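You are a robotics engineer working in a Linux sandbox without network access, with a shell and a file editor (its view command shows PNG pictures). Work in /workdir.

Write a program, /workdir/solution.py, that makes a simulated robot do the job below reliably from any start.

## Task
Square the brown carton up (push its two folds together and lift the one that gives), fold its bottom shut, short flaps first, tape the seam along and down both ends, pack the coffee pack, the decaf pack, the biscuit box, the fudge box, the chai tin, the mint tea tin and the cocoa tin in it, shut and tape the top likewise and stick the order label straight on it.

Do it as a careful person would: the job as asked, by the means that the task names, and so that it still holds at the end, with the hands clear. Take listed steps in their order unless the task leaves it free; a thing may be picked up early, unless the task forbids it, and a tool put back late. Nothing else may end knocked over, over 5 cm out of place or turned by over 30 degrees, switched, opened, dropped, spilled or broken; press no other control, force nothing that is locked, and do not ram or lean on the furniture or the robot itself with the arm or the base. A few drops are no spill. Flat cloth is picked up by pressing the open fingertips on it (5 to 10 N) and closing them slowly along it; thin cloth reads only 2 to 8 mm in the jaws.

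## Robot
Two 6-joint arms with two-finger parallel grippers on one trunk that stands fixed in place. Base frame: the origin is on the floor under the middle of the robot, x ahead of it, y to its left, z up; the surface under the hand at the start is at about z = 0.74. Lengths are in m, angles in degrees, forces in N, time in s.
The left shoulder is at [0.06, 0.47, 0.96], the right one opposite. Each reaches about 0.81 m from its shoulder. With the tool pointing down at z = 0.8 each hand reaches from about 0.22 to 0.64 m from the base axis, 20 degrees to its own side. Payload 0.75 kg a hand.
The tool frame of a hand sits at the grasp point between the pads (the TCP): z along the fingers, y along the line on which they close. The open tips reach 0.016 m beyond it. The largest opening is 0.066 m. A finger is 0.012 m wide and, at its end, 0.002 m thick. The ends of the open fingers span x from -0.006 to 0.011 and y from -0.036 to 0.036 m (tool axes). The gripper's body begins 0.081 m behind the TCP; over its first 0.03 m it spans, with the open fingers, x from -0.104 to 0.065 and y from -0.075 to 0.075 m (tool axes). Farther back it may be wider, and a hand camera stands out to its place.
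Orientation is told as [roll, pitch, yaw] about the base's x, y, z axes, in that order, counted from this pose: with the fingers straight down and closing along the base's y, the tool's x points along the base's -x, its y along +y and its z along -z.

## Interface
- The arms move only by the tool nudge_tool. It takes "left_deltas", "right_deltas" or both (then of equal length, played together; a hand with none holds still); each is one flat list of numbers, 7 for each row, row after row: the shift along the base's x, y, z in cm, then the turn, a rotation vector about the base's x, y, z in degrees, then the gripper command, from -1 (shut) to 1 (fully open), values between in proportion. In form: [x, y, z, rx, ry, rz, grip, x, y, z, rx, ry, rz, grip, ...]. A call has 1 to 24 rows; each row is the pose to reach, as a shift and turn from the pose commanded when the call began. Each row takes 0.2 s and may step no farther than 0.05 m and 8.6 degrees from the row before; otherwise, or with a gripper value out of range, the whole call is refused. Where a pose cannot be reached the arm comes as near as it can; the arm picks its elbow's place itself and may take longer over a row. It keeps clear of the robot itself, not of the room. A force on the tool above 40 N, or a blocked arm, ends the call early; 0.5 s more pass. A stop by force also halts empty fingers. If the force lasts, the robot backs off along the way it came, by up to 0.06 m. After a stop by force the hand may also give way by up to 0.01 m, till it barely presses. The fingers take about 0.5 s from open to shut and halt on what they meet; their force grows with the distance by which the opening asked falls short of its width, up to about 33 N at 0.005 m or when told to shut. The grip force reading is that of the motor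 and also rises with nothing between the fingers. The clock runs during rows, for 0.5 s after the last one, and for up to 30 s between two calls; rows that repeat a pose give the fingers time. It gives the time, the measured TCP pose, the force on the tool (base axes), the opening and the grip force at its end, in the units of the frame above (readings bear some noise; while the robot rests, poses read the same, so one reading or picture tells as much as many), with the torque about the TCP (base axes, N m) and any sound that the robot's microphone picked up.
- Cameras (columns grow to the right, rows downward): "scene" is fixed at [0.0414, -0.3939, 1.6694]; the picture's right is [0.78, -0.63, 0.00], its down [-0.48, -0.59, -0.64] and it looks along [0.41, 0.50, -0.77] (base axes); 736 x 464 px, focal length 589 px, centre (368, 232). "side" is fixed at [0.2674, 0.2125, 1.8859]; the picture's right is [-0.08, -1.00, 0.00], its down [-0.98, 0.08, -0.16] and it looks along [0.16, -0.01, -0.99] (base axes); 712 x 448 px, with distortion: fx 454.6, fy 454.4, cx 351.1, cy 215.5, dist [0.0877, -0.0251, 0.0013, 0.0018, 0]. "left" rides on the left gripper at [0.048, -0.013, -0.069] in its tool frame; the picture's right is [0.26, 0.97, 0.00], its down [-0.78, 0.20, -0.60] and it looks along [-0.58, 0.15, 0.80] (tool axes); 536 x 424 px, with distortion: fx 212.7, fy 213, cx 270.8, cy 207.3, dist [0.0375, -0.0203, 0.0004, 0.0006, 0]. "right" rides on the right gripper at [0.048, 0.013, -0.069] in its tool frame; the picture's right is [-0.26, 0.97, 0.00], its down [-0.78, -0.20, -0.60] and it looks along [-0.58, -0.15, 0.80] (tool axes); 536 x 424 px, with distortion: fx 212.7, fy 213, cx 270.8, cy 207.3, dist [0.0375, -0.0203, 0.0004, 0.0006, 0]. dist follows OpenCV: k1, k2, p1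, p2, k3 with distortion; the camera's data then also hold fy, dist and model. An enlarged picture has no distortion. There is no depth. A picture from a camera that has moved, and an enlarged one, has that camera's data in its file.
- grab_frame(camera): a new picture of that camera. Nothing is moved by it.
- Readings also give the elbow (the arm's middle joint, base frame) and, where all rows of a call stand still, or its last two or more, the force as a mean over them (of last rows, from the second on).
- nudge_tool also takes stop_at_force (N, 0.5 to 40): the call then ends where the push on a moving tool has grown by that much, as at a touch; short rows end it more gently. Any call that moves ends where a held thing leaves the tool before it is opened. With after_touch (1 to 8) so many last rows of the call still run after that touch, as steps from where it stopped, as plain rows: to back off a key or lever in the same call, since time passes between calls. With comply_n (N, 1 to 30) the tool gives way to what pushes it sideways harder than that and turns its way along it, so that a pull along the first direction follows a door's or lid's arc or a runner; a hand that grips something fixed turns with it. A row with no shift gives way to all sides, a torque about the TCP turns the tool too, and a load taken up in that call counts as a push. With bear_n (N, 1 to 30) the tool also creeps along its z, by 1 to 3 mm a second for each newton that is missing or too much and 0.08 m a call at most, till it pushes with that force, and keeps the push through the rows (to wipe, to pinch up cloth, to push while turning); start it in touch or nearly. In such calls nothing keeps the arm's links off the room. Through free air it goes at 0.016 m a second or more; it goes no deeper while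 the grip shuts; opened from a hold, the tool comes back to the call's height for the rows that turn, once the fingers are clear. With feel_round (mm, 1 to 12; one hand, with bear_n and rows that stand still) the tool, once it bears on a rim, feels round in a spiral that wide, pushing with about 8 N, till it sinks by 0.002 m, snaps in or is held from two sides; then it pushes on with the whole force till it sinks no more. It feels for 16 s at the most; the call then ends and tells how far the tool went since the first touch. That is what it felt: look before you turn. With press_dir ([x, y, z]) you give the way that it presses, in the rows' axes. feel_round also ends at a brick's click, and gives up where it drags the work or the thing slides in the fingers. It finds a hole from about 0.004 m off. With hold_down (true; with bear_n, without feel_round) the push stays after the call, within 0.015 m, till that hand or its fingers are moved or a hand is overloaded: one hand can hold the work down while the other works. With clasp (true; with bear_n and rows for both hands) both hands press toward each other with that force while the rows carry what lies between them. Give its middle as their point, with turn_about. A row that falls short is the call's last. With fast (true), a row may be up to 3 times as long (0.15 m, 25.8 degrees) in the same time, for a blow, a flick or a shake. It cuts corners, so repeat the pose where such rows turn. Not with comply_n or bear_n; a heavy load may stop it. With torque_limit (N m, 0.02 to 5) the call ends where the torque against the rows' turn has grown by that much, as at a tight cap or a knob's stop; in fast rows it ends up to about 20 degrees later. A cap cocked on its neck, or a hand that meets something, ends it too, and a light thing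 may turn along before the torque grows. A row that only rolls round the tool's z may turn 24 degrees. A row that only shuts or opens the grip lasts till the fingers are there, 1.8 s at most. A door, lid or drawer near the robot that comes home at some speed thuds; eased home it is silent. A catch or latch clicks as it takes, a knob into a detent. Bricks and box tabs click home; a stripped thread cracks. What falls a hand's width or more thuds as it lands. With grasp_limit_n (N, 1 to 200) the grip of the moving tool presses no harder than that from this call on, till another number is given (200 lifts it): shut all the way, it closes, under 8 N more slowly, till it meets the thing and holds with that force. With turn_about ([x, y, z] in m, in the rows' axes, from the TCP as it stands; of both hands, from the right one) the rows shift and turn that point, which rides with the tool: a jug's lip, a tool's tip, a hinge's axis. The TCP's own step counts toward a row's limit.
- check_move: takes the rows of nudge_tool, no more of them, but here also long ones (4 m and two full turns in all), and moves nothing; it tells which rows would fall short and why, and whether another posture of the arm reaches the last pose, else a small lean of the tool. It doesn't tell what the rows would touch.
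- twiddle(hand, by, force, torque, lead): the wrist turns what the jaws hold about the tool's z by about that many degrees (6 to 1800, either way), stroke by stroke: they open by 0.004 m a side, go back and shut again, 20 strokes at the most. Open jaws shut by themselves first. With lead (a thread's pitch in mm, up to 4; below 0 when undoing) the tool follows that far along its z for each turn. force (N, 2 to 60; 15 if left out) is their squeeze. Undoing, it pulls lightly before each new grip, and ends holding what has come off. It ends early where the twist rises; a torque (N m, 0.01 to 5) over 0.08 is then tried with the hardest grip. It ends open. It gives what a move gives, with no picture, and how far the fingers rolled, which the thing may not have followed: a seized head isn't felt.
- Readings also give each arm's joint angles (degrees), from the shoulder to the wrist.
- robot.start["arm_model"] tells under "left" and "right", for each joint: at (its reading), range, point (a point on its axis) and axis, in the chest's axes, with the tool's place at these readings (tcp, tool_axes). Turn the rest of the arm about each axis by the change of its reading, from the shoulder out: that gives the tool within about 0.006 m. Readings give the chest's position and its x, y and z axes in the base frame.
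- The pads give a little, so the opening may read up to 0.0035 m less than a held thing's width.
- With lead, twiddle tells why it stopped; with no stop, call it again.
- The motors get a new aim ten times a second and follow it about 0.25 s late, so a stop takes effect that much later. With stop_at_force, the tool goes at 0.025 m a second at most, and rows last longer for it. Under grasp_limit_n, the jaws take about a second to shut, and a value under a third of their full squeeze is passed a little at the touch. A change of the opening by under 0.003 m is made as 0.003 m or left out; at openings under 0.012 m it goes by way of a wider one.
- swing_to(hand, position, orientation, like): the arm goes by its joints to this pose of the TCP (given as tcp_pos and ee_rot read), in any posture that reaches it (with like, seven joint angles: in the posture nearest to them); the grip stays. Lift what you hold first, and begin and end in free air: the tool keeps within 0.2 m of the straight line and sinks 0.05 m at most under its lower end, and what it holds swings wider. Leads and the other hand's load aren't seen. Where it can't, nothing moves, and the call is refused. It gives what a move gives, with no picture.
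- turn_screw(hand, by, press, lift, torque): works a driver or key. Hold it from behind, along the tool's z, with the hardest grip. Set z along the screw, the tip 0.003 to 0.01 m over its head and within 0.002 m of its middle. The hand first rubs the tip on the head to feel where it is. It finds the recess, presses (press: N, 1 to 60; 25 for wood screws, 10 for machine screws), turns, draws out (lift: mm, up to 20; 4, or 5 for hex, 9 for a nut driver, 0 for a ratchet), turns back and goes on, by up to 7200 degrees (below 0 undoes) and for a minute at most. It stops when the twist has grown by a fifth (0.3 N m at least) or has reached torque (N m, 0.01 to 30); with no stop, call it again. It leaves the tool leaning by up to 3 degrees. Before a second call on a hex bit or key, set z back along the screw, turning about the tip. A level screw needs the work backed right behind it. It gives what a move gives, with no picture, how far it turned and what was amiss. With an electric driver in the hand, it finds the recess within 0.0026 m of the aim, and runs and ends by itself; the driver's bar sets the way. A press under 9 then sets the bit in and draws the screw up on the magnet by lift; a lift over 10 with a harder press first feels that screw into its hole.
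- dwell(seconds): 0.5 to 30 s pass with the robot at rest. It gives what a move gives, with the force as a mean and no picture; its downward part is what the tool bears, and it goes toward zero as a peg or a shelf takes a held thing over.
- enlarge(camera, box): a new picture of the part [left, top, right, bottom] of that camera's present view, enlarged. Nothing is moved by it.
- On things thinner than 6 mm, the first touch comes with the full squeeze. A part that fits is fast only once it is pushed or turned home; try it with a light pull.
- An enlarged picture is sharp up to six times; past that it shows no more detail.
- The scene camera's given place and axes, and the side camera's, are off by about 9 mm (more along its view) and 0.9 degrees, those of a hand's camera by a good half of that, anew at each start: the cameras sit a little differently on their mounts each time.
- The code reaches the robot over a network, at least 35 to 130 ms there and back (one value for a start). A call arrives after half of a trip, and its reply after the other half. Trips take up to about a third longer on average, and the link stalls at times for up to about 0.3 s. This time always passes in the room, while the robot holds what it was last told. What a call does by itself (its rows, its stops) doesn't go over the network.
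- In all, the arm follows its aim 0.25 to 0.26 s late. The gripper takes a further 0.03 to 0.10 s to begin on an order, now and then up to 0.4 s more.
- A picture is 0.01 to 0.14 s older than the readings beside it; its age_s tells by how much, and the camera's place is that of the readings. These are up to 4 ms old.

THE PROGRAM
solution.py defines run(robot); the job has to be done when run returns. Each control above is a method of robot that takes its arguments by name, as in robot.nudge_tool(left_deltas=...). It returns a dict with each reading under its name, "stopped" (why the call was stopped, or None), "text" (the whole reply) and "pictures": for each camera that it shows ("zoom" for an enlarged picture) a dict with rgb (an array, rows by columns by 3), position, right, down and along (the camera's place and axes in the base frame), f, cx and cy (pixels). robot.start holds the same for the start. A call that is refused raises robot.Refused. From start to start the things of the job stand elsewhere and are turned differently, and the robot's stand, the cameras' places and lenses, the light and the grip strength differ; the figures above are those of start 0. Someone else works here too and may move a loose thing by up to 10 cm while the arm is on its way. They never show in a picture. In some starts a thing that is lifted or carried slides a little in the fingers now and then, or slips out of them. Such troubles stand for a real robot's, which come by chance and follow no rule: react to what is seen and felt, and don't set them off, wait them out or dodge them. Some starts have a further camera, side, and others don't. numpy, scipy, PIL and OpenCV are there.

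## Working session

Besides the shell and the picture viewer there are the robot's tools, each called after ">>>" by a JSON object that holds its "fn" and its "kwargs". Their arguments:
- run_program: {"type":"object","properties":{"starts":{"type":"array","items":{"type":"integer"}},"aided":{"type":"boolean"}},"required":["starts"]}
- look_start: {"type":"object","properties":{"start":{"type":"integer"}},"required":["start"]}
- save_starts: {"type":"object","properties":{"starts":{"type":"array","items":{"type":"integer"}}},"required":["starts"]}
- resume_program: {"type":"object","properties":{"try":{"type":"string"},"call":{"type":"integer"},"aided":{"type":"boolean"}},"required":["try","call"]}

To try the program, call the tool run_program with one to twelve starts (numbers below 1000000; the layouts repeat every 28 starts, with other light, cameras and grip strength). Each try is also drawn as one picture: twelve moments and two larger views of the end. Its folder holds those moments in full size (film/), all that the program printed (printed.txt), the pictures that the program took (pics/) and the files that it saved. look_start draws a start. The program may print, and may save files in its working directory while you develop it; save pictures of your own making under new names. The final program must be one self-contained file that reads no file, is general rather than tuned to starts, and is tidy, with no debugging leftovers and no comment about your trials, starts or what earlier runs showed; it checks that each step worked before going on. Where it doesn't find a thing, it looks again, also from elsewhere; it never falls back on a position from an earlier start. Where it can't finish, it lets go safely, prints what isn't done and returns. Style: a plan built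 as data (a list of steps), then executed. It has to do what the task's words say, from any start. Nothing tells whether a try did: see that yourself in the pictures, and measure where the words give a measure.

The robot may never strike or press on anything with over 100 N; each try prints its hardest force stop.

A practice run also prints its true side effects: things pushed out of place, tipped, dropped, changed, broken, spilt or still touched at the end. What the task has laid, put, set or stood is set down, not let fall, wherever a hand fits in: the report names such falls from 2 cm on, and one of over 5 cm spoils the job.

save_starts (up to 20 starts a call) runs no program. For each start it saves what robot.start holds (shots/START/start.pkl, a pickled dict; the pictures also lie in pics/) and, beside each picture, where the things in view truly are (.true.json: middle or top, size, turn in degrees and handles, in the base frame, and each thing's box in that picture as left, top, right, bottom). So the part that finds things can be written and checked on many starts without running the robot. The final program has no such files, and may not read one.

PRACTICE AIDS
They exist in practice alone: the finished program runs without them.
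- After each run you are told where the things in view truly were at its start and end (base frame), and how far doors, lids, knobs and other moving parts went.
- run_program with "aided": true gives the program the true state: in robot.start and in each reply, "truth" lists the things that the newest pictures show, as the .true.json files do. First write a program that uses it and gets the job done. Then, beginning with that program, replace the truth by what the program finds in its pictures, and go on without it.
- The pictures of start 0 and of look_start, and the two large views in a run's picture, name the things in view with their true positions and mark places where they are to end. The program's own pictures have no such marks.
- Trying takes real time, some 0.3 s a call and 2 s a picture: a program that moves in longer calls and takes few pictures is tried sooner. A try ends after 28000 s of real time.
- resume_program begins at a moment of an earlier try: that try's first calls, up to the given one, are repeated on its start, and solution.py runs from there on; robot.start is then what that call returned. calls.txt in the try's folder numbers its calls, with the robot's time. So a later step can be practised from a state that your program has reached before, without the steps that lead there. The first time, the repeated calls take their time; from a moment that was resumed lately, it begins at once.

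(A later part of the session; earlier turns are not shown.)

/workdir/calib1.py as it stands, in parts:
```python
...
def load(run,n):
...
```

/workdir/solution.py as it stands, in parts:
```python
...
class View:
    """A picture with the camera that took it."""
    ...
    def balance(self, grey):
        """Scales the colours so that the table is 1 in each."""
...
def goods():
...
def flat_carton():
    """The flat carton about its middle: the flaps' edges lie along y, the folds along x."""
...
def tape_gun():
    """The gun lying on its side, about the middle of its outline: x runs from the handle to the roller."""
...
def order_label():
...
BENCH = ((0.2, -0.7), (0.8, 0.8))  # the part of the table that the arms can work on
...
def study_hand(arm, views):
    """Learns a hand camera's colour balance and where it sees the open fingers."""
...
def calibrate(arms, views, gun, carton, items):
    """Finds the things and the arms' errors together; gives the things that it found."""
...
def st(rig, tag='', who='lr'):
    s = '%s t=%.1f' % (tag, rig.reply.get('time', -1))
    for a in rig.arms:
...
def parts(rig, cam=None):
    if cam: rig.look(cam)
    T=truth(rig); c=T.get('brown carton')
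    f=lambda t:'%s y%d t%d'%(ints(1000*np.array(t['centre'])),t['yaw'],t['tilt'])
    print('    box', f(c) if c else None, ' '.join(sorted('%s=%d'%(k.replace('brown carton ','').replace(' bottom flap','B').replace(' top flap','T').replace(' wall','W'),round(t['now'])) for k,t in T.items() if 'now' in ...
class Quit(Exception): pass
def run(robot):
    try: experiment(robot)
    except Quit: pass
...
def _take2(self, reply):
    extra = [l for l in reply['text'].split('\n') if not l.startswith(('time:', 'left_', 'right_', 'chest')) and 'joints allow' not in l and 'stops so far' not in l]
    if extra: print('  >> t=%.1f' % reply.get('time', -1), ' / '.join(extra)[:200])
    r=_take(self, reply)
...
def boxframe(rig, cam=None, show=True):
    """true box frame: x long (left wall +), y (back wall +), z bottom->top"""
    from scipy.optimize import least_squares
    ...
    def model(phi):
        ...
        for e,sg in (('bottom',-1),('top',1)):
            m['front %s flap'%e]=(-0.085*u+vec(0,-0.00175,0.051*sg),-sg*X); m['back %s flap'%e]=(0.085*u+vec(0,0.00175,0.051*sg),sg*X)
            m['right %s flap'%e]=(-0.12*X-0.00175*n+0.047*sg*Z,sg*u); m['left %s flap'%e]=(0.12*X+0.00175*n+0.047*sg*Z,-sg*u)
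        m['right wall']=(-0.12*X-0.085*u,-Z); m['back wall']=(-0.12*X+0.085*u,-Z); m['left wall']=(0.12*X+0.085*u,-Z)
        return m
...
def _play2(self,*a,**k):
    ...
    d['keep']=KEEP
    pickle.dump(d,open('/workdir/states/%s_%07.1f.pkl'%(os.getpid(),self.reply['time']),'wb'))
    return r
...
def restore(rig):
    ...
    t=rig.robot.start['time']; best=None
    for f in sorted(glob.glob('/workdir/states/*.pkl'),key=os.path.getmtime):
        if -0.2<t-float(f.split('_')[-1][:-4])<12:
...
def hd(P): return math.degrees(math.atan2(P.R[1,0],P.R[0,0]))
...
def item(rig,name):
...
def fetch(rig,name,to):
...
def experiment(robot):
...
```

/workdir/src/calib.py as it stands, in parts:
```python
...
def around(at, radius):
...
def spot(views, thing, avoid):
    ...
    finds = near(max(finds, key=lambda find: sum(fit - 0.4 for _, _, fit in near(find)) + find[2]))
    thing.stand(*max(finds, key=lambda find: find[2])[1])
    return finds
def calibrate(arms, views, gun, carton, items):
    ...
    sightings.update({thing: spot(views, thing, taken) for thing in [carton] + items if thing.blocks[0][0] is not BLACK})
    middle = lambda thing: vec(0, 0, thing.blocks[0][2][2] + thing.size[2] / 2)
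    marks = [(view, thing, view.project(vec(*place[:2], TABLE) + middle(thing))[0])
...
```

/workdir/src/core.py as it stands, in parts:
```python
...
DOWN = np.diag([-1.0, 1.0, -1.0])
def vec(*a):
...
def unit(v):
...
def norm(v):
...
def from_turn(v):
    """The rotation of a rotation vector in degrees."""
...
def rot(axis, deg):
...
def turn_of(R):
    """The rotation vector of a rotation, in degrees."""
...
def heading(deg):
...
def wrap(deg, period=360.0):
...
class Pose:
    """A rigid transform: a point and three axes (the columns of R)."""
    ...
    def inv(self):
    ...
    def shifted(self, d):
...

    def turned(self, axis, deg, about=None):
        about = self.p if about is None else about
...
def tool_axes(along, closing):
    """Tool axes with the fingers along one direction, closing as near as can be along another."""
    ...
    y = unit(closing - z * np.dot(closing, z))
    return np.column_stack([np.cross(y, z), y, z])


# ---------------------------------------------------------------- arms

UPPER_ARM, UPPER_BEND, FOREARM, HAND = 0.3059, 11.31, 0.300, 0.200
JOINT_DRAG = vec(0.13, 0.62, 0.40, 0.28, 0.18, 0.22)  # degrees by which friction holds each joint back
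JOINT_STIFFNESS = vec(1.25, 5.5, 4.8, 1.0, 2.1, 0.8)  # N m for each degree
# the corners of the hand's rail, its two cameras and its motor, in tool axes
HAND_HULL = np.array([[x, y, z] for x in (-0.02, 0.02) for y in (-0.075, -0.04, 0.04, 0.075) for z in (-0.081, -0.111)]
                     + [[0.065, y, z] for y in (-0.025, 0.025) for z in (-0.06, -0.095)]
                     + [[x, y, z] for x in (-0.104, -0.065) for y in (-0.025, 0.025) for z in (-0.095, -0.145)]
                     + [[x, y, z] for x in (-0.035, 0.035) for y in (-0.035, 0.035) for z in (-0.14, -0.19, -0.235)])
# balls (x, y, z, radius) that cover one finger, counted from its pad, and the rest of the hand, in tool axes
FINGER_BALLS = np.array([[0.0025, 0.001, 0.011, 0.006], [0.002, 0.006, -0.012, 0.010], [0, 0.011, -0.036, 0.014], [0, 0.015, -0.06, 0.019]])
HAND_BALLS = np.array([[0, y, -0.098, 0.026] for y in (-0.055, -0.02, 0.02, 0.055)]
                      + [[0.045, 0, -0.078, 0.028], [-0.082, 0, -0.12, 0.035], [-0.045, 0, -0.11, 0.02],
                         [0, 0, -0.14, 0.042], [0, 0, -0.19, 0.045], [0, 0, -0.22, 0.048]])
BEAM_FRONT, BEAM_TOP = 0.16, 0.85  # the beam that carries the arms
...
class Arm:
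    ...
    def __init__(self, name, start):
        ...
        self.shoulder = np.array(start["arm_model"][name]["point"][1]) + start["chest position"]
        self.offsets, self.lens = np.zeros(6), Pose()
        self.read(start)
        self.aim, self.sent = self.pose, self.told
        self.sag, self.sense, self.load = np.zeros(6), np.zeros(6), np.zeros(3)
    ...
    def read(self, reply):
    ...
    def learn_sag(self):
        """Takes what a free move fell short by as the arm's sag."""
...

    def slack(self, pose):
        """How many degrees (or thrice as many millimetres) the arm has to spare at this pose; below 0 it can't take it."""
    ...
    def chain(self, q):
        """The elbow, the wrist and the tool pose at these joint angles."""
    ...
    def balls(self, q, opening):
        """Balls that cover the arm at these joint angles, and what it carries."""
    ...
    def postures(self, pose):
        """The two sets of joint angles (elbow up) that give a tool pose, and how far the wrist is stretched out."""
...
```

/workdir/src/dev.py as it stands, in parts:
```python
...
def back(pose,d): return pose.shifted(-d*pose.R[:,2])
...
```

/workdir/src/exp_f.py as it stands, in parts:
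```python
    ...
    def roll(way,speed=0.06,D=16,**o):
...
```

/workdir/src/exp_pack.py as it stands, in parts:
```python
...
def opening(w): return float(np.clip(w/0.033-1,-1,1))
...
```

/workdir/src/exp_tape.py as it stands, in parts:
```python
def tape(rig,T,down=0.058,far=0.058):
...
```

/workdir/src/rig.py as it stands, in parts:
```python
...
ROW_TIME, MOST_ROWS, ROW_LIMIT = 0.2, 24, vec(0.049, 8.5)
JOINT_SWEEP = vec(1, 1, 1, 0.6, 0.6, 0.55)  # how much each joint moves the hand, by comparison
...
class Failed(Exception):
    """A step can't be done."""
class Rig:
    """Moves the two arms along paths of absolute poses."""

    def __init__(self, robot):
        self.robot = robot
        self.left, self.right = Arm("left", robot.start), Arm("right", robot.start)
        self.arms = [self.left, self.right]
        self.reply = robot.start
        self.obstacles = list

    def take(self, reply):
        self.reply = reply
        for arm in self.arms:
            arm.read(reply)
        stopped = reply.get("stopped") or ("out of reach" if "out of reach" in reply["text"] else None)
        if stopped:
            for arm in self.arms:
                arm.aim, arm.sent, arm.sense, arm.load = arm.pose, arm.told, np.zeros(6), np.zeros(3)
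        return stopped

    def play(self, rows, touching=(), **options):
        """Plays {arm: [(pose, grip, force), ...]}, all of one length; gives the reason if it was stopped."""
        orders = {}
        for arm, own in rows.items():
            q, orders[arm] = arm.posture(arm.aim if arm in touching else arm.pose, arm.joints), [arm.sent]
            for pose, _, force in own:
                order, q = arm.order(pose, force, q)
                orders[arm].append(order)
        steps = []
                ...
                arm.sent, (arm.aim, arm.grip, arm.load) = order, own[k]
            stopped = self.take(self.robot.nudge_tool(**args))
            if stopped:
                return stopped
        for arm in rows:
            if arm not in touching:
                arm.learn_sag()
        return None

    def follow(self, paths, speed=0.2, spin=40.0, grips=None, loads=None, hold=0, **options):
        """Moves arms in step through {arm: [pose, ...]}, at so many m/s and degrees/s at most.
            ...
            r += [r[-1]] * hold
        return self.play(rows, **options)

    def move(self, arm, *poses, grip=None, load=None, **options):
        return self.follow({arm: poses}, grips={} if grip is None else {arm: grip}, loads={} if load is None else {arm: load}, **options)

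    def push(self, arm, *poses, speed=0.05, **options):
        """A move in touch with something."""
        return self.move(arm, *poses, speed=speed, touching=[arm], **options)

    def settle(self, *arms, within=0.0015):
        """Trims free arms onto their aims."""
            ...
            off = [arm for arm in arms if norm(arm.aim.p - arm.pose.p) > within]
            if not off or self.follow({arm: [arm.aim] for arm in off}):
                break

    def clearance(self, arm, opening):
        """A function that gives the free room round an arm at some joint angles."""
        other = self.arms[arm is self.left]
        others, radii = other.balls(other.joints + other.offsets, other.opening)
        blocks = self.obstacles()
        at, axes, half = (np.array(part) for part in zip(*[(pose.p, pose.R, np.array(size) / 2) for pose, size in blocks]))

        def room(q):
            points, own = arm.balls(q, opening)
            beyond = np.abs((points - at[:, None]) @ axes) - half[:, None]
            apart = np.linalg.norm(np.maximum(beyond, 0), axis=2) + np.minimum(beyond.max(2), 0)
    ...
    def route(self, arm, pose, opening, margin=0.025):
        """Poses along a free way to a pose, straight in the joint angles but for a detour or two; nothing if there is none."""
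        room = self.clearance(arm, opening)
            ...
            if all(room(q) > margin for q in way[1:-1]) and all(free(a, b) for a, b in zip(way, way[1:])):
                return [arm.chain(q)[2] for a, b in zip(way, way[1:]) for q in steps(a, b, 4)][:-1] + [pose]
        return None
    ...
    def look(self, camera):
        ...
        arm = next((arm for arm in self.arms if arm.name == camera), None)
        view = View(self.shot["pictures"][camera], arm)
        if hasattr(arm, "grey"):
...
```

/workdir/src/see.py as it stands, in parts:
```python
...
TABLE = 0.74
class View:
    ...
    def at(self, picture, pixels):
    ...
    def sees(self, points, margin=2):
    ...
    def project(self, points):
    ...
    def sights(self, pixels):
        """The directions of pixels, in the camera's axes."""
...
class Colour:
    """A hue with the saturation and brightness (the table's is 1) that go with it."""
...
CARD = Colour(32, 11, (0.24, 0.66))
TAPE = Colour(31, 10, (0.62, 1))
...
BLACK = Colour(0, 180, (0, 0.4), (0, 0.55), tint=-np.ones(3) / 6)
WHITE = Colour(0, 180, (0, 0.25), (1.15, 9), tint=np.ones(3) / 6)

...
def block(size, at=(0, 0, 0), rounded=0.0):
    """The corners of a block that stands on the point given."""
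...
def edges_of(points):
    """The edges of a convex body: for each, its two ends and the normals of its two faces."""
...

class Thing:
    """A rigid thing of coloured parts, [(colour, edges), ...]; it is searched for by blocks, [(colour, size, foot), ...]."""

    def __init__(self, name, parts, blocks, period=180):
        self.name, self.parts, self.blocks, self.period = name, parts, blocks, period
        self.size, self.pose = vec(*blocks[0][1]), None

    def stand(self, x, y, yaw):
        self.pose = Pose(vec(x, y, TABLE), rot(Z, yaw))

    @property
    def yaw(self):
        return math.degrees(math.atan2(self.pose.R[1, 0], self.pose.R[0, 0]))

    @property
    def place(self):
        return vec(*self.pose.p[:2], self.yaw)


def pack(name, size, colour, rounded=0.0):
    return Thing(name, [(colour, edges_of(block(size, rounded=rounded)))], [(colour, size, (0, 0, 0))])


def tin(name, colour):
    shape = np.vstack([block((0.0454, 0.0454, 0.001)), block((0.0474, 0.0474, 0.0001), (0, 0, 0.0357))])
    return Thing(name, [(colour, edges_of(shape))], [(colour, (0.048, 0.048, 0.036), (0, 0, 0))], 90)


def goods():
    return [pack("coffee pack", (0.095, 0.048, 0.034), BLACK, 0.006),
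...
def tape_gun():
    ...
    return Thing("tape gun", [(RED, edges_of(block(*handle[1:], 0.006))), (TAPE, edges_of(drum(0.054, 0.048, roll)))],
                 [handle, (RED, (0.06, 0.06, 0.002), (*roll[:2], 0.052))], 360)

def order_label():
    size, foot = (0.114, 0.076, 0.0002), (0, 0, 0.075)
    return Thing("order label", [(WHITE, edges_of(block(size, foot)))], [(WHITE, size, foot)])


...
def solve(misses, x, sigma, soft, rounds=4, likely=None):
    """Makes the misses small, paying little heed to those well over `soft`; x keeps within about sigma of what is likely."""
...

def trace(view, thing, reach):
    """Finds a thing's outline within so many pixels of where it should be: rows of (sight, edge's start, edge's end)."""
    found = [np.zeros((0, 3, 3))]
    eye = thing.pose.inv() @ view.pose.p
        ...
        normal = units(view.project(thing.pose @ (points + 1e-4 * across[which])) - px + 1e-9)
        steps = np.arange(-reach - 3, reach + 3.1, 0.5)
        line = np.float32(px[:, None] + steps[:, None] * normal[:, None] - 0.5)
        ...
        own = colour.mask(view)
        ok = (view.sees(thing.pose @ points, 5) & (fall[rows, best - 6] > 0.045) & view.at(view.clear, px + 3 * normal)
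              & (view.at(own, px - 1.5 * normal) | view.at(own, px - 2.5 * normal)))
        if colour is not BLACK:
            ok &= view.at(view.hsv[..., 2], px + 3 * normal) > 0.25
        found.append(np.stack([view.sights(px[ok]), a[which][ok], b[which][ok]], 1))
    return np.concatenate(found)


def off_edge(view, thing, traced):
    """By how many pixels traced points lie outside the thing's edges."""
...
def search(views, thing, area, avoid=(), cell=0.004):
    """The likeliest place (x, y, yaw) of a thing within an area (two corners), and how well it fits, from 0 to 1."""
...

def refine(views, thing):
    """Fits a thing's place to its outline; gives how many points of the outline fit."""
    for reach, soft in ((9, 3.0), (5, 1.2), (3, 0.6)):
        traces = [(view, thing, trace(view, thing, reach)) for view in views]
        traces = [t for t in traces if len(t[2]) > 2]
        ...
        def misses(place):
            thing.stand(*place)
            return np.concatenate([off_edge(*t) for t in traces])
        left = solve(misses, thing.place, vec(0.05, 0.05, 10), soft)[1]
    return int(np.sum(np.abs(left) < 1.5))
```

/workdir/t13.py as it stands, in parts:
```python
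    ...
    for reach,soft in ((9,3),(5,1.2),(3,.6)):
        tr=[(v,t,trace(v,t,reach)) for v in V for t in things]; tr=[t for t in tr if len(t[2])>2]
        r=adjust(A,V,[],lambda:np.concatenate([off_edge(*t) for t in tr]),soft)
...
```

```bash
cd /workdir; mkdir -p old && cp -r src old/ && git init -q 2>/dev/null; rm -f src/exp*.py; python3 - <<'EOF'
import re
s=open('src/core.py').read()
s=s.replace('''    return np.column_stack([np.cross(y, z), y, z])

''','''    return np.column_stack([np.cross(y, z), y, z])


def lean(tilt, toward):
    """A direction tilted from straight down toward a heading."""
    return heading(toward) * math.sin(math.radians(tilt)) - Z * math.cos(math.radians(tilt))


def fingertip(point, axes, off=0.0):
    """The tool pose that has a fingertip, so far off the middle along the closing line, at a point."""
    return Pose(point - axes @ vec(0.0025, off, 0.016), axes)


def jaws(width):
    """The gripper command for an opening."""
    return float(np.clip(width / 0.033 - 1, -1, 1))

''',1)
s=s.replace('''    def turned(self, axis''','''    def back(self, distance):
        return self.shifted(-distance * self.R[:, 2])

    def turned(self, axis''',1)
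s=s.replace('''    def slack(self, pose):''','''    def felt(self):
        """The force on the point of contact, from the joints' torques less their friction and the weight carried."""
        q = self.joints + self.offsets
        tool = self.chain(q)[2]
        moved = [self.chain(q + step)[2] for step in np.degrees(1e-4) * np.eye(6)]
        rates = lambda point: np.array([other @ point - tool @ point for other in moved]) / 1e-4
        spins = np.radians([turn_of(other.R @ tool.R.T) for other in moved]) / 1e-4
        friction = JOINT_DRAG * JOINT_STIFFNESS
        torques = rates(np.zeros(3)) @ self.force + spins @ self.torque + rates(self.centre)[:, 2] * self.weight + friction * self.sense
        trust = 1 / (friction * (1 - 0.7 * np.abs(self.sense)))
        return np.linalg.lstsq(np.vstack([rates(self.contact) * trust[:, None], np.eye(3) / 10]), np.r_[torques * trust, 0, 0, 0], rcond=None)[0]

    def slack(self, pose):''',1)
open('src/core.py','w').write(s)

s=open('src/see.py').read()
a=s.index('class Thing:'); b=s.index('def pack(')
s=s[:a]+'''class Thing:
    """A rigid thing of coloured parts, [(colour, edges), ...].

    It is searched for by blocks, [(colour, size, foot), ...], and kept clear of by its bulk, (size, foot).
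    """

    def __init__(self, name, parts, blocks, period=180, bulk=None):
        self.name, self.parts, self.blocks, self.period = name, parts, blocks, period
        self.size, self.foot = map(np.array, bulk or blocks[0][1:])
        self.state = self.pose = None
        self.pieces, self.on_table = [self], True

    def arrange(self, state):
        """Stands it on the table at (x, y, yaw)."""
        self.state = np.array(state, float)
        self.pose = Pose(vec(*state[:2], TABLE), rot(Z, state[2]))

    def bulk(self):
        return [(self.pose @ Pose(self.foot + Z * self.size[2] / 2), self.size)] if self.pose and self.on_table else []

    def gap(self, point):
        """How far from a point its bulk lies, seen from above."""
        return norm(np.maximum(np.abs(self.pose.inv() @ vec(*point[:2], TABLE) - self.foot) - self.size / 2, 0)[:2])

    def shadow(self, view):
        return np.zeros(view.clear.shape, bool)


'''+s[b:]
s=s.replace('def pack(name','def packet(name').replace('[pack("','[packet("').replace('            pack("','            packet("')
s=s.replace('''(*roll[:2], 0.052))], 360)''','''(*roll[:2], 0.052))], 360, ((0.307, 0.125, 0.058), (0, 0, 0)))''')
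s=s.replace('''    size, foot = (0.114, 0.076, 0.0002), (0, 0, 0.075)
    return Thing("order label", [(WHITE, edges_of(block(size, foot)))], [(WHITE, size, foot)])
''','''    """The label on its feeder: x runs from its free end inward."""
    size, foot = (0.114, 0.076, 0.0002), (0, 0, 0.075)
    return Thing("order label", [(WHITE, edges_of(block(size, foot)))], [(WHITE, size, foot)], 180, ((0.15, 0.11, 0.075), (0.018, 0, 0)))


LENGTH, WIDTH, FLAP, BOARD = 0.24, 0.17, 0.086, 0.0035
SPANS, HINGES = vec(WIDTH, LENGTH, WIDTH, LENGTH), vec(0.047, 0.051, 0.047, 0.051)  # of the walls toward +x, +y, -x and -y
PANELS = np.column_stack([np.r_[SPANS + 2 * BOARD, SPANS - 0.006, SPANS - 0.006], np.full(12, BOARD), np.r_[2 * HINGES, np.full(8, FLAP)]])
SHEAR, LOWER, UPPER, SHORT, LONG = 3, [4, 5, 6, 7], [8, 9, 10, 11], [8, 10], [9, 11]  # places in the carton's state


class Carton:
    """Four walls and eight flaps; its x runs along the long walls, its z along the tube.

    Its state holds x, y, yaw, the angle between the walls and how far each flap is folded in. Lying, it is
    placed by the wall that it lies on, else by its middle. A flap has the same number as a piece and in the state.
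    """

    name = "carton"

    def __init__(self):
        self.pieces = [Thing("panel", [(CARD, edges_of(block(size)))], [(CARD, size, (0, 0, 0))]) for size in PANELS]
        self.state = self.pose = None
        self.lying = self.on_table = True

    def arrange(self, state):
        self.state = np.array(state, float)
        facing, across = heading(90 - state[SHEAR]), heading(180 - state[SHEAR])
        outward = np.tile([facing, Y, -facing, -Y], (3, 1))
        middles = np.tile([X * LENGTH, across * WIDTH, -X * LENGTH, -across * WIDTH], (3, 1)) / 2 + outward * BOARD / 2
        folds = np.radians(np.r_[np.zeros(4), state[4:]])[:, None]
        up = np.repeat([Z, -Z, Z], 4, 0) * np.cos(folds) - outward * np.sin(folds)
        along = np.cross(Z, outward)
        R = rot(Z, state[2]) @ (np.column_stack([Y, Z, X]) if self.lying else np.eye(3))
        axes = R @ np.stack([along, np.cross(up, along), up], 2)
        feet = (middles + np.r_[-HINGES, -HINGES, HINGES][:, None] * Z) @ R.T
        corners = feet[:, None] + (np.array([[-0.5, 0, 0], [0.5, 0, 0], [0.5, 0, 1], [-0.5, 0, 1]]) * PANELS[:, None]) @ axes.transpose(0, 2, 1)
        lowest = (corners[..., 2].min(1) - np.abs(axes[:, 2, 1]) * BOARD / 2).min()
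        self.pose = Pose(vec(*(state[:2] - self.lying * (R @ middles[3])[:2]), TABLE - lowest), R)
        self.corners = corners + self.pose.p
        for piece, foot, own in zip(self.pieces, feet, axes):
            piece.pose = Pose(self.pose.p + foot, own)

    def expect(self, places, values):
        state = self.state.copy()
        state[places] = values
        self.arrange(state)

    @property
    def top(self):
        """The frame in the middle between the upper long flaps' hinges."""
        return self.pose @ Pose(Z * HINGES[1])

    def bulk(self):
        return [block for piece in self.pieces for block in piece.bulk()] if self.on_table else []

    def shadow(self, view, shrink=1):
        """Where a picture, made so many times smaller, should show it."""
        mask = np.zeros(view.size[::-1] // shrink, np.uint8)
        for corners in view.project(self.corners.reshape(-1, 3)).reshape(-1, 4, 2):
            cv2.fillConvexPoly(mask, np.int32(16 * np.clip(corners / shrink - 0.5, -1500, 1500)), 1, shift=4)
        return mask > 0
''')
s=s.replace('''def trace(view, thing, reach):
    """Finds a thing's outline within so many pixels of where it should be: rows of (sight, edge's start, edge's end)."""
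    found = [np.zeros((0, 3, 3))]''','''def trace(view, thing, reach, covered=None):
    """Finds a thing's outline within so many pixels of where it should be, but where other pieces cover the background.

    Gives rows of (sight, edge's start, edge's end), and for how many it looked.
    """
    found, sought = [np.zeros((0, 3, 3))], 0''')
s=s.replace('''        steps = np.arange(-reach - 3''','''        open_to_view = view.sees(thing.pose @ points, 5) & view.at(view.clear, px + 3 * normal)
        if covered is not None:
            open_to_view &= ~(view.at(covered, px + 2.5 * normal) | view.at(covered, px + 6 * normal))
        steps = np.arange(-reach - 3''')
s=s.replace('''        ok = (view.sees(thing.pose @ points, 5) & (fall[rows, best - 6] > 0.045) & view.at(view.clear, px + 3 * normal)
              & (view.at(own, px - 1.5 * normal) | view.at(own, px - 2.5 * normal)))
        if colour is not BLACK:
            ok &= view.at(view.hsv[..., 2], px + 3 * normal) > 0.25
        found.append(np.stack([view.sights(px[ok]), a[which][ok], b[which][ok]], 1))
    return np.concatenate(found)
''','''        open_to_view &= view.at(view.clear, px + 3 * normal)
        if colour is not BLACK:
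            open_to_view &= ~view.at(DARK.mask(view), px + 3 * normal)
        ok = open_to_view & (fall[rows, best - 6] > 0.045) & (view.at(own, px - 1.5 * normal) | view.at(own, px - 2.5 * normal))
        found.append(np.stack([view.sights(px[ok]), a[which][ok], b[which][ok]], 1))
        sought += open_to_view.sum()
    return np.concatenate(found), sought
''')
s=s.replace("WHITE = Colour(","DARK = Colour(0, 180, (0, 0.4), (0, 0.4))\nWHITE = Colour(")
a=s.index('def refine(')
s=s[:a]+'''def refine(views, thing, sigma=(0.05, 0.05, 10)):
    """Fits a thing's state, where sigma lets it vary, to its outline; gives the share of the outline in view that fits."""
    sigma, state = np.array(sigma, float), thing.state.copy()
    free = sigma > 0
    likely = state[free]
    for reach, soft in ((9, 3.0), (5, 1.2), (3, 0.6)):
        shadows = [thing.shadow(view) for view in views]
        traces = [(view, piece, *trace(view, piece, reach, covered)) for view, covered in zip(views, shadows) for piece in thing.pieces]
        if sum(len(t[2]) for t in traces) < 8:
            return 0.0

        def misses(x):
            state[free] = x
            thing.arrange(state)
            return np.concatenate([off_edge(*t[:3]) for t in traces if len(t[2])])
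        left = solve(misses, state[free], sigma[free], soft, likely=likely)[1]
    return float(np.sum(np.abs(left) < 2) / (sum(t[3] for t in traces) + 3))


def climb(score, state, sigma):
    """Steps a state, by ever smaller shares of sigma, to where the score is greatest."""
    best = score(state)
    for size in (1, 0.5, 0.25, 0.12):
        before = -np.inf
        while best > before:
            before = best
            for step in size * np.diag(sigma)[sigma > 0]:
                best, state = max([(best, state)] + [(score(trial), trial) for trial in (state + step, state - step)], key=lambda t: t[0])
    return state


def match(views, carton, sigma):
    """Lays the carton over the card that the views show, from afar; gives the share of it in view that shows as card."""
    likely, maps = carton.state, []
    for view in views:
        card = CARD.mask(view)
        shown = np.float32(np.where(card, 1, -1) * (view.clear & (card | ~(BLACK.mask(view) | TAPE.mask(view)))))
        area = (4 * norm(view.pose.p - carton.pose.p) / view.K[0, 0]) ** 2
        maps.append(area * cv2.resize(shown, tuple(view.size // 4), interpolation=cv2.INTER_AREA))
    under = lambda: np.concatenate([shown[carton.shadow(view, 4)] for view, shown in zip(views, maps)])

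    def score(state):
        carton.arrange(state)
        return under().sum() - 2e-4 * np.sum(np.abs(state - likely) / np.maximum(sigma, 1e-9))
    carton.arrange(climb(score, climb(score, likely, sigma * (np.arange(12) < 3)), sigma))
    return float(np.maximum(under(), 0).sum() / (np.abs(under()).sum() + 1e-4))
'''
open('src/see.py','w').write(s)

s=open('src/calib.py').read()
s=s.replace('thing.stand(*place)','thing.arrange(place)').replace('thing.place','thing.state').replace('thing.stand(*max(finds, key=lambda find: find[2])[1])','thing.arrange(max(finds, key=lambda find: find[2])[1])')
s=s.replace('thing.stand(*search(views, thing, around(thing.state, 0.04))[0])','thing.arrange(search(views, thing, around(thing.state, 0.04))[0])').replace('trace(view, thing, reach))','trace(view, thing, reach)[0])')
s=s.replace('thing.blocks[0][2][2] + thing.size[2] / 2','thing.blocks[0][2][2] + thing.blocks[0][1][2] / 2')
open('src/calib.py','w').write(s)
for f in ('t13.py','t8.py','t15.py'):
    s=open(f).read(); s=re.sub(r'\.stand\(\*(true_place\(t.name,T\))\)',r'.arrange(\1)',s).replace('t.place','t.state').replace('trace(v,t,reach))','trace(v,t,reach)[0])'); open(f,'w').write(s)
EOF
python3 t13.py 1 4 6 | cut -c1-230
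```

```text
start 1 22s 1707 med 0.30 p80 0.73 deca(0,2,-0.4) bisc(0,2,-0.6) fudg(0,2,0.0) chai(1,2,-0.6) mint(1,2,1.1) coco(0,1,-0.2) tape(0,2,0.3) flat(0,2,-0.6)
    l [ 0.1 -0.1  0.1 -0.5  0.1 -2.3] [-7.  -3.   1.7] | true [ 0.3 -0.1  0.1 -0.4  0.1 -2.1] [-7.3 -2.8  3. ] tips [-1.5 -0.5 -0.5  0. ] err [ 0.6  1.1 -0.4] [0.8 0.4 0.2]
    r [-1.7 -0.  -0.   4.6  0.  -1.8] [ 4.   2.8 -8.5] | true [-1.9  0.  -0.   4.6  0.1 -2.1] [  4.7   2.3 -10.3] tips [ 3.4 -0.5 -2.9  0.3] err [-0.6  1.   0.5] [0.6 0.5 0.3]
start 4 20s 1946 med 0.28 p80 0.66 deca(-1,0,0.9) bisc(1,0,0.4) fudg(3,1,0.1) chai(2,0,-1.6) mint(0,1,-0.4) coco(2,2,-0.8) tape(5,0,0.8) flat(2,0,0.2)
    l [-1.3 -0.6  0.2  2.6  1.1 -5.6] [ 4.2 -2.1 -4. ] | true [-1.1 -0.4  0.1  2.6  1.1 -5.6] [ 4.  -1.5 -3.7] tips [ 1.9 -0.2  1.9 -1.3] err [0.9 1.1 0.8] [0.8 0.5 0.4]
    r [ 1.   0.2 -0.3 -2.5 -0.8  1.9] [2.  6.5 3. ] | true [ 1.  -0.2  0.2 -2.5 -0.9  2.2] [2.1 6.6 3. ] tips [ 0.2  0.1 -0.5  0.4] err [ 2.1  0.7 -0.6] [0.8 0.6 0.2]
start 6 21s 1716 med 0.30 p80 0.74 deca(-11,2,1.0) bisc(-10,1,-0.3) fudg(-9,1,-0.3) chai(-8,4,-1.1) mint(-11,2,-3.4) coco(-11,1,0.5) tape(-8,1,0.7) flat(-10,0,0.2)
    l [ 0.1 -0.1 -0.1 -0.6  3.8  1.5] [-0.4  3.6 -0.5] | true [-0.2  0.6 -1.3 -0.9  3.9  1.4] [-1.4  3.4  1.2] tips [-0.4  0.   1.3  0.2] err [-6.1  0.7  1.3] [1.  1.9 0.3]
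    r [-0.4 -0.3  0.4  1.3  2.   0.4] [ 0.8 -1.4  3.9] | true [-1.   0.3 -0.6  1.3  2.2  0. ] [-1.2 -1.7  5.9] tips [-0.1  0.   1.9 -2.4] err [-6.7  1.5  1. ] [1.  1.9 0.4]
```

```bash
cd /workdir; python3 - <<'EOF'
s=open('src/rig.py').read()
s=s.replace('''    def __init__(self, robot):
        self.robot = robot''','''    def __init__(self, robot, obstacles):
        self.robot, self.obstacles = robot, obstacles''')
s=s.replace('''        self.reply = robot.start
        self.obstacles = list
''','''        self.reply, self.sounds = robot.start, []
''')
a=s.index('    def take('); b=s.index('        orders = {}')
s=s[:a]+'''    def take(self, reply):
        """Takes in the readings and sounds of a reply; fails if the call was cut short."""
        self.reply = reply
        self.sounds += [sound for line in reply["text"].splitlines() if line.startswith("heard:") for sound in line[6:].replace(",", " ").split()]
        for arm in self.arms:
            arm.read(reply)
        stopped = reply.get("stopped") or ("a pose was out of reach" if "out of reach" in reply["text"] else None)
        if stopped:
            for arm in self.arms:
                arm.aim, arm.sent, arm.sense, arm.load = arm.pose, arm.told, np.zeros(6), np.zeros(3)
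            raise Failed(stopped)

    def wait(self, seconds):
        self.take(self.robot.dwell(seconds=seconds))

    def play(self, rows, touching=(), **options):
        """Plays {arm: [(pose, grip, force), ...]}, all of one length."""
'''+s[b:]
s=s.replace('''            stopped = self.take(self.robot.nudge_tool(**args))
            if stopped:
                return stopped
''','''            self.take(self.robot.nudge_tool(**args))
''').replace('''                arm.learn_sag()
        return None
''','''                arm.learn_sag()
''').replace('return self.play(','self.play(').replace('return self.follow({arm: poses}','self.follow({arm: poses}').replace('        return self.move(arm, *poses, speed=speed','        self.move(arm, *poses, speed=speed')
s=s.replace('''            if not off or self.follow({arm: [arm.aim] for arm in off}):
                break
''','''            if off:
                self.follow({arm: [arm.aim] for arm in off})
''')
s=s.replace('''    def clearance(self, arm, opening):
        """A function that gives the free room round an arm at some joint angles."""''','''    def grip(self, arm, width, hold=3, **options):
        """Opens or shuts the jaws where they are; gives the opening that they reach."""
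        self.push(arm, arm.aim, grip=jaws(width), load=arm.load, hold=hold, **options)
        return arm.opening

    def clearance(self, arm, opening, blocks=None):
        """A function that gives the free room round an arm at some joint angles, or at a pose."""''')
s=s.replace('''        blocks = self.obstacles()
''','''        blocks = blocks or self.obstacles()
''').replace('''            points, own = arm.balls(q, opening)
''','''            points, own = arm.balls(arm.postures(q)[0][0] if isinstance(q, Pose) else q, opening)
''')
s=s.replace('"""Poses along a free way','"""Joint angles along a free way')
a=s.index('                return [arm.chain(q)[2] for a, b')
s=s[:a]+'''                return np.vstack([first] + [steps(a, b, 1) for a, b in zip(way, way[1:])])
        return None

    def travel(self, paths, grip=None, speed=0.22, spin=40.0):
        """Takes arms clear of everything to the first poses of {arm: [pose, ...]}, and straight on through the others."""
        opening = lambda arm: max(arm.opening, 0.033 * (1 + (-1 if grip is None else grip)))
        ways = {arm: self.route(arm, path[0], opening(arm)) for arm, path in paths.items()}
        blocked = [arm for arm in ways if ways[arm] is None]
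        if len(blocked) == len(ways):
            raise Failed("the %s hand has no free way" % blocked[0].name)
        ways = {arm: paced(arm, way, 0.9 * ROW_TIME * vec(speed, spin)) for arm, way in ways.items() if arm not in blocked}
        if blocked or (len(ways) == 2 and meet(ways)):
            for arm in sorted(paths, key=lambda arm: arm in blocked):
                self.travel({arm: paths[arm]}, grip, speed, spin)
        else:
            self.follow({arm: [arm.chain(q)[2] for q in way[:-1]] + list(paths[arm]) for arm, way in ways.items()},
                        speed, spin, {} if grip is None else dict.fromkeys(ways, grip))

    def vantage(self, arm, target, eyes):
        """The handiest pose that has an arm's camera look at a target from one of some places, the first ones by choice."""
        room, options = self.clearance(arm, 0.066), []
        for rank, eye in enumerate(eyes):
            for roll in range(0, 360, 20):
                axes = tool_axes(target - eye, heading(roll)) @ rot(Y, 12)
                pose = Pose(eye - axes @ vec(0.048, -0.013 * arm.side, -0.069), axes)
                q, slack = arm.postures(pose)[0][0], arm.slack(pose)
                if slack > 3:
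                    options.append((25 * rank + norm((q - arm.joints) * JOINT_SWEEP) / 2 - 2 * min(slack, 15), pose))
        for _, pose in sorted(options, key=lambda option: option[0]):
            if room(pose) > 0.03:
                return pose
        return None

    def look(self, arm):
        view = View(self.robot.grab_frame(camera=arm.name)["pictures"][arm.name], arm)
        if arm.grey is not None:
            view.balance(arm.grey)
            view.clear = arm.clear
        return view


def paced(arm, way, most):
    """Thins out the joint angles of a way, so that each step moves and turns the tool by about so much."""
    poses = [arm.chain(q)[2] for q in way]
    sizes = np.maximum([(np.array(a.gap(b)) / most).max() for a, b in zip(poses, poses[1:])], np.abs(np.diff(way, axis=0)).max(1) / 12)
    done = np.r_[0, np.cumsum(sizes)]
    return np.column_stack([np.interp(np.linspace(0, done[-1], math.ceil(done[-1] + 1e-6) + 1)[1:], done, joint) for joint in way.T])


def meet(ways):
    """Whether two arms come near each other when they go their ways in step."""
    for k in range(max(map(len, ways.values()))):
        (a, ra), (b, rb) = (arm.balls(way[min(k, len(way) - 1)], 0.066) for arm, way in ways.items())
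        if (np.linalg.norm(a[:, None] - b, axis=2) - ra[:, None] - rb).min() < 0.03:
            return True
    return False
'''
open('src/rig.py','w').write(s)
s=open('src/core.py').read()
s=s.replace('''        self.offsets, self.lens = np.zeros(6), Pose()
''','''        self.offsets, self.lens = np.zeros(6), Pose()
        self.grey = self.clear = self.tips = None
''')
open('src/core.py','w').write(s)
EOF
cat > src/job.py <<'EOF'
# ---------------------------------------------------------------- the job: looking

# pairs of places from which the two hands look round: x, y, z and turns about x, y, z from pointing down
SURVEY = [((0.36, 0.39, 0.91, -40, -5, 90), (0.51, -0.01, 0.95, 35, -30, 75)),
          ((0.46, 0.13, 1.11, -50, -30, 90), (0.47, -0.44, 0.92, 35, 5, 90)),
          ((0.40, 0.12, 0.94, 15, -30, 60), (0.30, -0.41, 0.94, 25, -20, 90)),
          ((0.43, 0.22, 0.90, -50, 20, 0), (0.49, -0.41, 0.91, 45, -10, 0)),
          ((0.44, 0.16, 0.90, 0, -10, -90), (0.45, -0.25, 1.00, 45, -25, -90)),
          ((0.30, 0.24, 0.92, -20, -30, -90), (0.33, -0.36, 1.03, 0, -15, 0)),
          ((0.36, 0.32, 0.90, -40, -20, -15), (0.45, -0.03, 0.92, 40, 5, 30)),
          ((0.36, 0.35, 1.03, 0, -10, 0), (0.35, -0.02, 0.99, 5, -25, 30))]
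# the table, the beam that carries the arms, and what stands at the table's back
ROOM = [(Pose((0.5, 0, TABLE - 0.1)), (1.2, 2.4, 0.2)), (Pose((0, 0, 0.7)), (0.3, 1.2, 0.28)), (Pose((0.86, 0.1, 0.87)), (0.2, 0.7, 0.26))]
UNSEEN = (Pose((0.5, 0, TABLE)), (0.6, 1.6, 0.16))  # what may stand on the table before it has been looked over
SPOT = vec(0.39, -0.05)  # where both hands reach all round the carton


class Eyes:
    """Keeps track of where the things are."""

    def __init__(self, robot):
        self.rig = Rig(robot, self.obstacles)
        self.arms = self.left, self.right = self.rig.arms
        self.carton, self.gun, self.label = Carton(), tape_gun(), order_label()
        self.goods = {item.name: item for item in goods()}
        self.things = [self.gun, self.label, *self.goods.values()]

    def obstacles(self, *but):
        if self.carton.pose is None:
            return ROOM + [UNSEEN]
        return ROOM + [block for thing in [self.carton] + self.things if thing not in but for block in thing.bulk()]

    def look_round(self):
        views = []
        for pair in SURVEY:
            poses = [Pose(p[:3], rot(X, p[3]) @ rot(Y, p[4]) @ rot(Z, p[5]) @ DOWN) for p in pair]
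            self.rig.travel({arm: [pose, pose] for arm, pose in zip(self.arms, poses)}, grip=1)
            views += [self.rig.look(arm) for arm in self.arms]
        return views

    def survey(self):
        """Looks the table over, finds the things and learns the arms' and cameras' errors from them."""
        views, flat = self.look_round(), flat_carton()
        for arm in self.arms:
            study_hand(arm, [view for view in views if view.arm is arm])
        calibrate(self.arms, views, self.gun, flat, list(self.goods.values()))
        for arm in self.arms:
            arm.read(self.rig.reply)
            arm.aim = arm.pose
        if flat.pose is None:
            raise Failed("the carton isn't found")
        flat.arrange(vec(*flat.state[:2], wrap(flat.state[2], 180)))
        self.carton.arrange(np.r_[(flat.pose @ (Y * WIDTH / 2))[:2], flat.state[2], 2, np.zeros(8)])
        for thing in self.things:
            if thing.pose is None:
                self.pick_out(thing, views, BENCH)
        for thing in self.things:
            if thing.pose is None:
                self.find(thing)

    def pick_out(self, thing, views, area):
        """Searches an area for a thing; leaves it where it was thought to be unless it is found."""
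        known = thing.state, thing.pose
        others = [other for other in self.things if other is not thing and other.pose and other.on_table]
        avoid = [(other.pose @ other.foot, other.size[1] / 2 + 0.012) for other in others]
        place, fit = search(views, thing, area, avoid)
        if fit > 0.45:
            thing.arrange(place)
            if refine(views, thing) > 0.45:
                return True
        thing.state, thing.pose = known
        return False

    def confirm(self, thing, views):
        """Updates a thing's place from fresh pictures; false if they don't show it thereabouts."""
        known = thing.state
        if thing is self.carton:
            sigma = np.r_[0.02, 0.02, 6, np.zeros(9)]
            stays = match(views, thing, sigma) > 0.8 and np.all(np.abs(thing.state - known) <= sigma * 0.7)
            thing.arrange(known)
            return stays
        if refine(views, thing) > 0.7:
            return True
        thing.arrange(known)
        return self.pick_out(thing, views, around(known, 0.13))

    def find(self, thing):
        """Looks for a thing where it was, from several sides, and then all over the table."""
        if thing is self.carton:
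            return self.watch()
        if thing.pose:
            target = thing.pose @ (Z * thing.size[2])
            for arm in sorted(self.arms, key=lambda arm: norm(arm.shoulder - target)):
                for swing in (0, 50, -50):
                    toward = rot(Z, swing) @ unit((arm.shoulder - target) * vec(1, 1, 0))
                    pose = self.rig.vantage(arm, target, [target + out * toward + up * Z for out, up in ((0.08, 0.25), (0.18, 0.25), (0.2, 0.35))])
                    if pose:
                        self.rig.travel({arm: [pose, pose]}, grip=1)
                        if self.pick_out(thing, [self.rig.look(arm)], around(thing.state, 0.15)):
                            return
        if not self.pick_out(thing, self.look_over(), BENCH):
            raise Failed("the %s isn't found" % thing.name)

    def look_over(self):
        """Pictures of the whole table from high up."""
        views = []
        for arm in self.arms:
            for x, y in ((0.6, 0.05), (0.3, 0.05), (0.33, 0.5), (0.6, 0.45)):
                target = vec(x, y * arm.side, TABLE)
                pose = self.rig.vantage(arm, target, [vec(0.6 * x + 0.12, (0.5 * y + 0.17) * arm.side, z) for z in (1.16, 1.1, 1.2)])
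                if pose:
                    self.rig.travel({arm: [pose, pose]}, grip=1)
                    views.append(self.rig.look(arm))
        return views

    def stand_back(self, *arms, forward=0.0):
        """Takes hands to where they are out of the way and see the carton."""
        target, poses = self.carton.pose.p + 0.02 * Z, {}
        for arm in arms:
            eyes = [vec(target[0] + x + forward, target[1] + y * arm.side, z) for x, y, z in
                    ((-0.04, 0.3, 1.14), (-0.04, 0.3, 1.08), (-0.06, 0.24, 1.16), (-0.1, 0.36, 1.1), (0, 0.36, 1.05))]
            poses[arm] = [self.rig.vantage(arm, target, eyes)] * 2
            if poses[arm][0] is None:
                raise Failed("the %s hand can't see the carton" % arm.name)
        self.rig.travel(poses, grip=1)

    def watch(self, *arms):
        """Looks at the carton and fits its place and its folds; gives the pictures."""
        carton, arms, views = self.carton, arms or self.arms, []
        known = carton.state
        sigma = np.r_[0.04, 0.04, 12, 30 if carton.lying else 3, np.zeros(4), np.full(4, 0 if carton.lying else 20)]
        for forward in (0, 0.14, -0.1):
            self.stand_back(*arms, forward=forward)
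            views += [self.rig.look(arm) for arm in arms]
            for turn in (0, 35, -35, 70, -70):
                carton.arrange(known + turn * (np.arange(12) == 2))
                if match(views, carton, sigma) > 0.85 and refine(views, carton, sigma / 4) > 0.6:
                    return views
            carton.arrange(known)
            views = views[-len(arms):]
        raise Failed("the carton isn't as it should be")

    def approach(self, thing, plan):
        """Brings open hands to where they begin on a thing, and makes sure that it is still there.

        `plan` gives {arm: [pose, ...]} and whatever else it has chosen, which is handed on.
        """
        for _ in range(4):
            paths, choice = plan()
            self.rig.travel(paths, grip=1)
            self.rig.settle(*paths, within=0.003)
            before = thing.pose
            if not self.confirm(thing, [self.rig.look(arm) for arm in paths]):
                self.find(thing)
            elif np.all(np.array(before.gap(thing.pose)) < (0.015, 8)):
                return choice
        raise Failed("the %s doesn't stay put" % thing.name)


def best_of(options, what):
    """The choice with the highest score among (score, choice); a score of None rules it out."""
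    options = [option for option in options if option[0] is not None]
    if not options:
        raise Failed("there is no way to " + what)
    return max(options, key=lambda option: option[0])[1]


def ease(arm, poses, room=None, enough=10.0):
    """How much an arm has to spare at the tightest of some poses, up to enough; None if it can't take them all."""
    spare = enough
    for pose in poses:
        spare = min(spare, arm.slack(pose))
        if spare < 1:
            return None
    if room:
        spare = min(spare, min(room(pose) for pose in poses) / 0.001 + 1)
    return spare if spare >= 1 else None


def less(score, cost):
    return None if score is None else score - cost
EOF
cat > src/fold.py <<'EOF'
# ---------------------------------------------------------------- the job: the carton


def on_flap(top, outward, along, fold, radius, off=0.0):
    """A point on an upper flap's outer face, or so far off it, and that face's normal; `outward` tells which flap."""
    hinge = outward * (vec(LENGTH, WIDTH, 0) + BOARD) / 2 + along + Z * (HINGES[int(outward[1] != 0)] - HINGES[1])
    c, s = math.cos(math.radians(fold)), math.sin(math.radians(fold))
    normal = outward * c + Z * s
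    return top @ (hinge + radius * (Z * c - outward * s) + (BOARD + off) * normal), top.R @ normal


def pinch(flap, along, depth, skew, roll):
    """The tool pose that has a flap between the pads, so far from its free edge."""
    return flap.pose @ Pose((along, 0, FLAP - depth), tool_axes(rot(Y, skew) @ -Z, roll * Y))


class Folder(Eyes):
    """Squares, moves, folds and turns the carton."""

    def square(self):
        """Pushes the flat carton's folds together, raises the one that gives and creases the tube open."""
        rig, left, right, carton = self.rig, self.left, self.right, self.carton
        if abs(carton.state[SHEAR] - 90) < 10:
            return
        base = lambda: Pose(vec(*carton.state[:2], TABLE), rot(Z, carton.state[2]))

        def fence(shear, x):
            up = np.interp(shear, [62, 100], [0, 0.065])
            axes = tool_axes(lean(np.interp(shear, [30, 62, 100], [8, 24, 58]), -90), Y)
            return base() @ fingertip(vec(x, 0.124 - up / math.tan(math.radians(shear)), 0.002 + up), axes)

        def straddle(shear, forward):
            fold = vec(0, -0.117, 0.0065) - WIDTH * rot(X, -shear) @ Y
            return base() @ fingertip(fold, rot(X, np.interp(shear, [10, 90], [15, 40])) @ tool_axes(lean(forward, 0), Y), -0.033)

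        def plan():
            shear, across = carton.state[SHEAR], base().R[:, 1]
            room = rig.clearance(left, 0.0, self.obstacles(carton)[1:])
            stand = lambda x: fence(shear, x).shifted(0.008 * across + 0.003 * Z)
            places = [(less(ease(left, [stand(x), fence(100, x)], room), 100 * abs(x)), x) for x in (0, -0.015, 0.015, -0.03, 0.03)]
            if all(score is None for score, _ in places):
                self.fetch(min(self.goods.values(), key=lambda item: item.gap(stand(0).p)))
                return plan()
            x = best_of(places, "hold the carton's fold")
            forward = best_of([(less(ease(right, [straddle(s, f) for s in (2, 60, 133)], enough=5), f / 10), f) for f in (15, 22, 30, 38)], "reach the carton's fold")
            return {left: [stand(x).shifted(0.075 * Z)], right: [straddle(shear, forward).shifted(0.07 * Z - 0.013 * across)]}, (x, forward)

        x, forward = self.approach(carton, plan)
        first, across = carton.state[SHEAR], base().R[:, 1]
        rig.grip(left, 0, grasp_limit_n=200)
        rig.follow({left: [fence(first, x).shifted(0.008 * across + 0.003 * Z)], right: [straddle(first, forward).shifted(-0.013 * across)]}, speed=0.1)
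        rig.settle(left, right)
        rig.follow({left: [fence(first, x)], right: [straddle(first, forward)]}, loads={left: -4 * Z}, speed=0.03, touching=self.arms)
        push = lambda s: (base().R @ unit(LENGTH * Y + WIDTH * rot(X, -s) @ Y) * np.interp(s, [2, 20, 45, 90, 135], [16, 14, 8, 3, 3])
                          - np.interp(s, [80, 100], [0, 6]) * Z)
        shears = [first, first] + [s for s in (10, 20, 30, 40, 50, 55, 62, 70, 80, 90, 100) if s > first]
        rig.follow({left: [fence(s, x) for s in shears], right: [straddle(s, forward) for s in shears]}, speed=0.07, touching=self.arms,
                   loads={left: [-0.85 * (push(s) @ across) * across - np.interp(s, [55, 62], [4, 0]) * Z for s in shears],
                          right: [push(s) for s in shears]})
        rig.push(left, left.aim.shifted(0.02 * across), left.aim.shifted(0.14 * across + 0.06 * Z), speed=0.2)
        rig.push(right, *[straddle(s, forward) for s in (110, 120, 133)], load=[push(s) for s in (110, 120, 133)], speed=0.07)
        rig.wait(8)
        rig.push(right, *[straddle(s, forward) for s in (125, 115, 105, 95, 85)], load=np.outer([-5, -5, -4, -2, 0], Z), speed=0.08)
        rig.move(right, right.aim.back(0.06))
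        carton.expect(SHEAR, 88)
        self.watch()
        if abs(carton.state[SHEAR] - 90) >= 10:
            raise Failed("the carton isn't square")

    def carry_by_flap(self, options, way, what):
        """Pinches a flap in the easiest of some manners, (cost, arm, flap, along, depth, skew, roll), and takes the carton along a way."""
        rig, carton = self.rig, self.carton

        def plan():
            scored = []
            for cost, arm, flap, *manner in options:
                pose = pinch(carton.pieces[flap], *manner)
                poses = [place @ carton.pose.inv() @ pose for place in way()]
                scored.append((less(ease(arm, [pose.back(0.07)] + poses + [poses[-1].back(0.06)]), cost), (arm, pose)))
            arm, pose = best_of(scored, what)
            return {arm: [pose.back(0.07), pose.back(0.055)]}, (arm, pose)

        arm, pose = self.approach(carton, plan)
        rig.move(arm, pose, speed=0.08, grip=jaws(0.045))
        if rig.grip(arm, 0, grasp_limit_n=200) < 0.0008:
            raise Failed("the flap isn't between the fingers")
        rig.push(arm, *[place @ carton.pose.inv() @ pose for place in way()], speed=0.1, spin=35)
        rig.grip(arm, 0.04, hold=2)
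        rig.move(arm, arm.aim.back(0.06))

    def stand_up(self):
        """Stands the tube on the work spot with its bottom flaps up."""
        carton = self.carton
        if not carton.lying:
            return
        end = Pose(vec(*SPOT, TABLE + HINGES[1] + FLAP), np.column_stack([Y, X, -Z]))
        half = vec(LENGTH / 2 + BOARD, WIDTH / 2 + BOARD, HINGES[1] + FLAP)

        def way():
            poses = [carton.pose.toward(end, t) for t in np.linspace(0, 1, 17)]
            return [Pose(vec(*pose.p[:2], TABLE + np.abs(pose.R[2]) @ half + 0.04), pose.R) for pose in poses] + [end]

        self.carry_by_flap([(abs(skew + 30) / 10 + 40 * abs(along), self.right, LOWER[1], along, 0.012, skew, roll)
                            for along in (0.025, 0.06) for skew in (-30, -45, -60) for roll in (1, -1)], way, "stand the carton up")
        carton.lying = False
        carton.arrange(np.r_[SPOT, 90, 90, np.zeros(8)])
        self.watch()

    def shift(self, yaw, lift):
        """Brings the carton onto the work spot at a yaw, by an upright long flap."""
        carton = self.carton
        end = lambda: Pose(vec(*SPOT, carton.pose.p[2]), rot(Z, yaw))
        way = lambda: [carton.pose.toward(end(), t).shifted(lift * Z) for t in np.linspace(0, 1, 7)] + [end()]
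        for _ in range(4):
            if np.all(np.array(carton.pose.gap(end())) < (0.015, 5)):
                return
            self.carry_by_flap([(abs(skew) / 20 + abs(carton.state[flap]) / 3, arm, flap, 0, 0.016, skew, roll) for arm in self.arms
                                for flap in LONG for skew in (0, -20, 20, -35, 35) for roll in (1, -1)], way, "move the carton")
            carton.expect([0, 1, 2], [*SPOT, yaw])
            self.watch()
        raise Failed("the carton doesn't get to the work spot")

    def fold_short(self, most, slants, least):
        """Folds both short flaps in, past level, and holds them there till the creases keep them down."""
        rig, carton = self.rig, self.carton
        if carton.state[SHORT].min() > least:
            return

        def hand(arm, fold, off=0.0):
            top = carton.top.turned(Z, 180 * (carton.state[2] < 0))
            point, normal = on_flap(top, arm.side * X, -0.042 * Y, fold, 0.055, off)
            slant = np.tan(np.radians([np.interp(fold, [0, most], slants), 25]))
            return fingertip(point, top.R @ tool_axes(-vec(arm.side * slant[0], slant[1], 1), X)), normal

        def sweep(folds, force):
            rig.follow({arm: [hand(arm, fold)[0] for fold in folds] for arm in self.arms}, speed=0.08, touching=self.arms,
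                       loads={arm: [-force(fold) * hand(arm, fold)[1] for fold in folds] for arm in self.arms})

        first = lambda: min(0, *carton.state[SHORT])
        self.approach(carton, lambda: ({arm: [hand(arm, first(), 0.03)[0].shifted(0.06 * Z)] for arm in self.arms}, None))
        rig.follow({arm: [arm.aim] * 3 + [hand(arm, first(), 0.014)[0]] for arm in self.arms}, grips=dict.fromkeys(self.arms, -1), grasp_limit_n=200)
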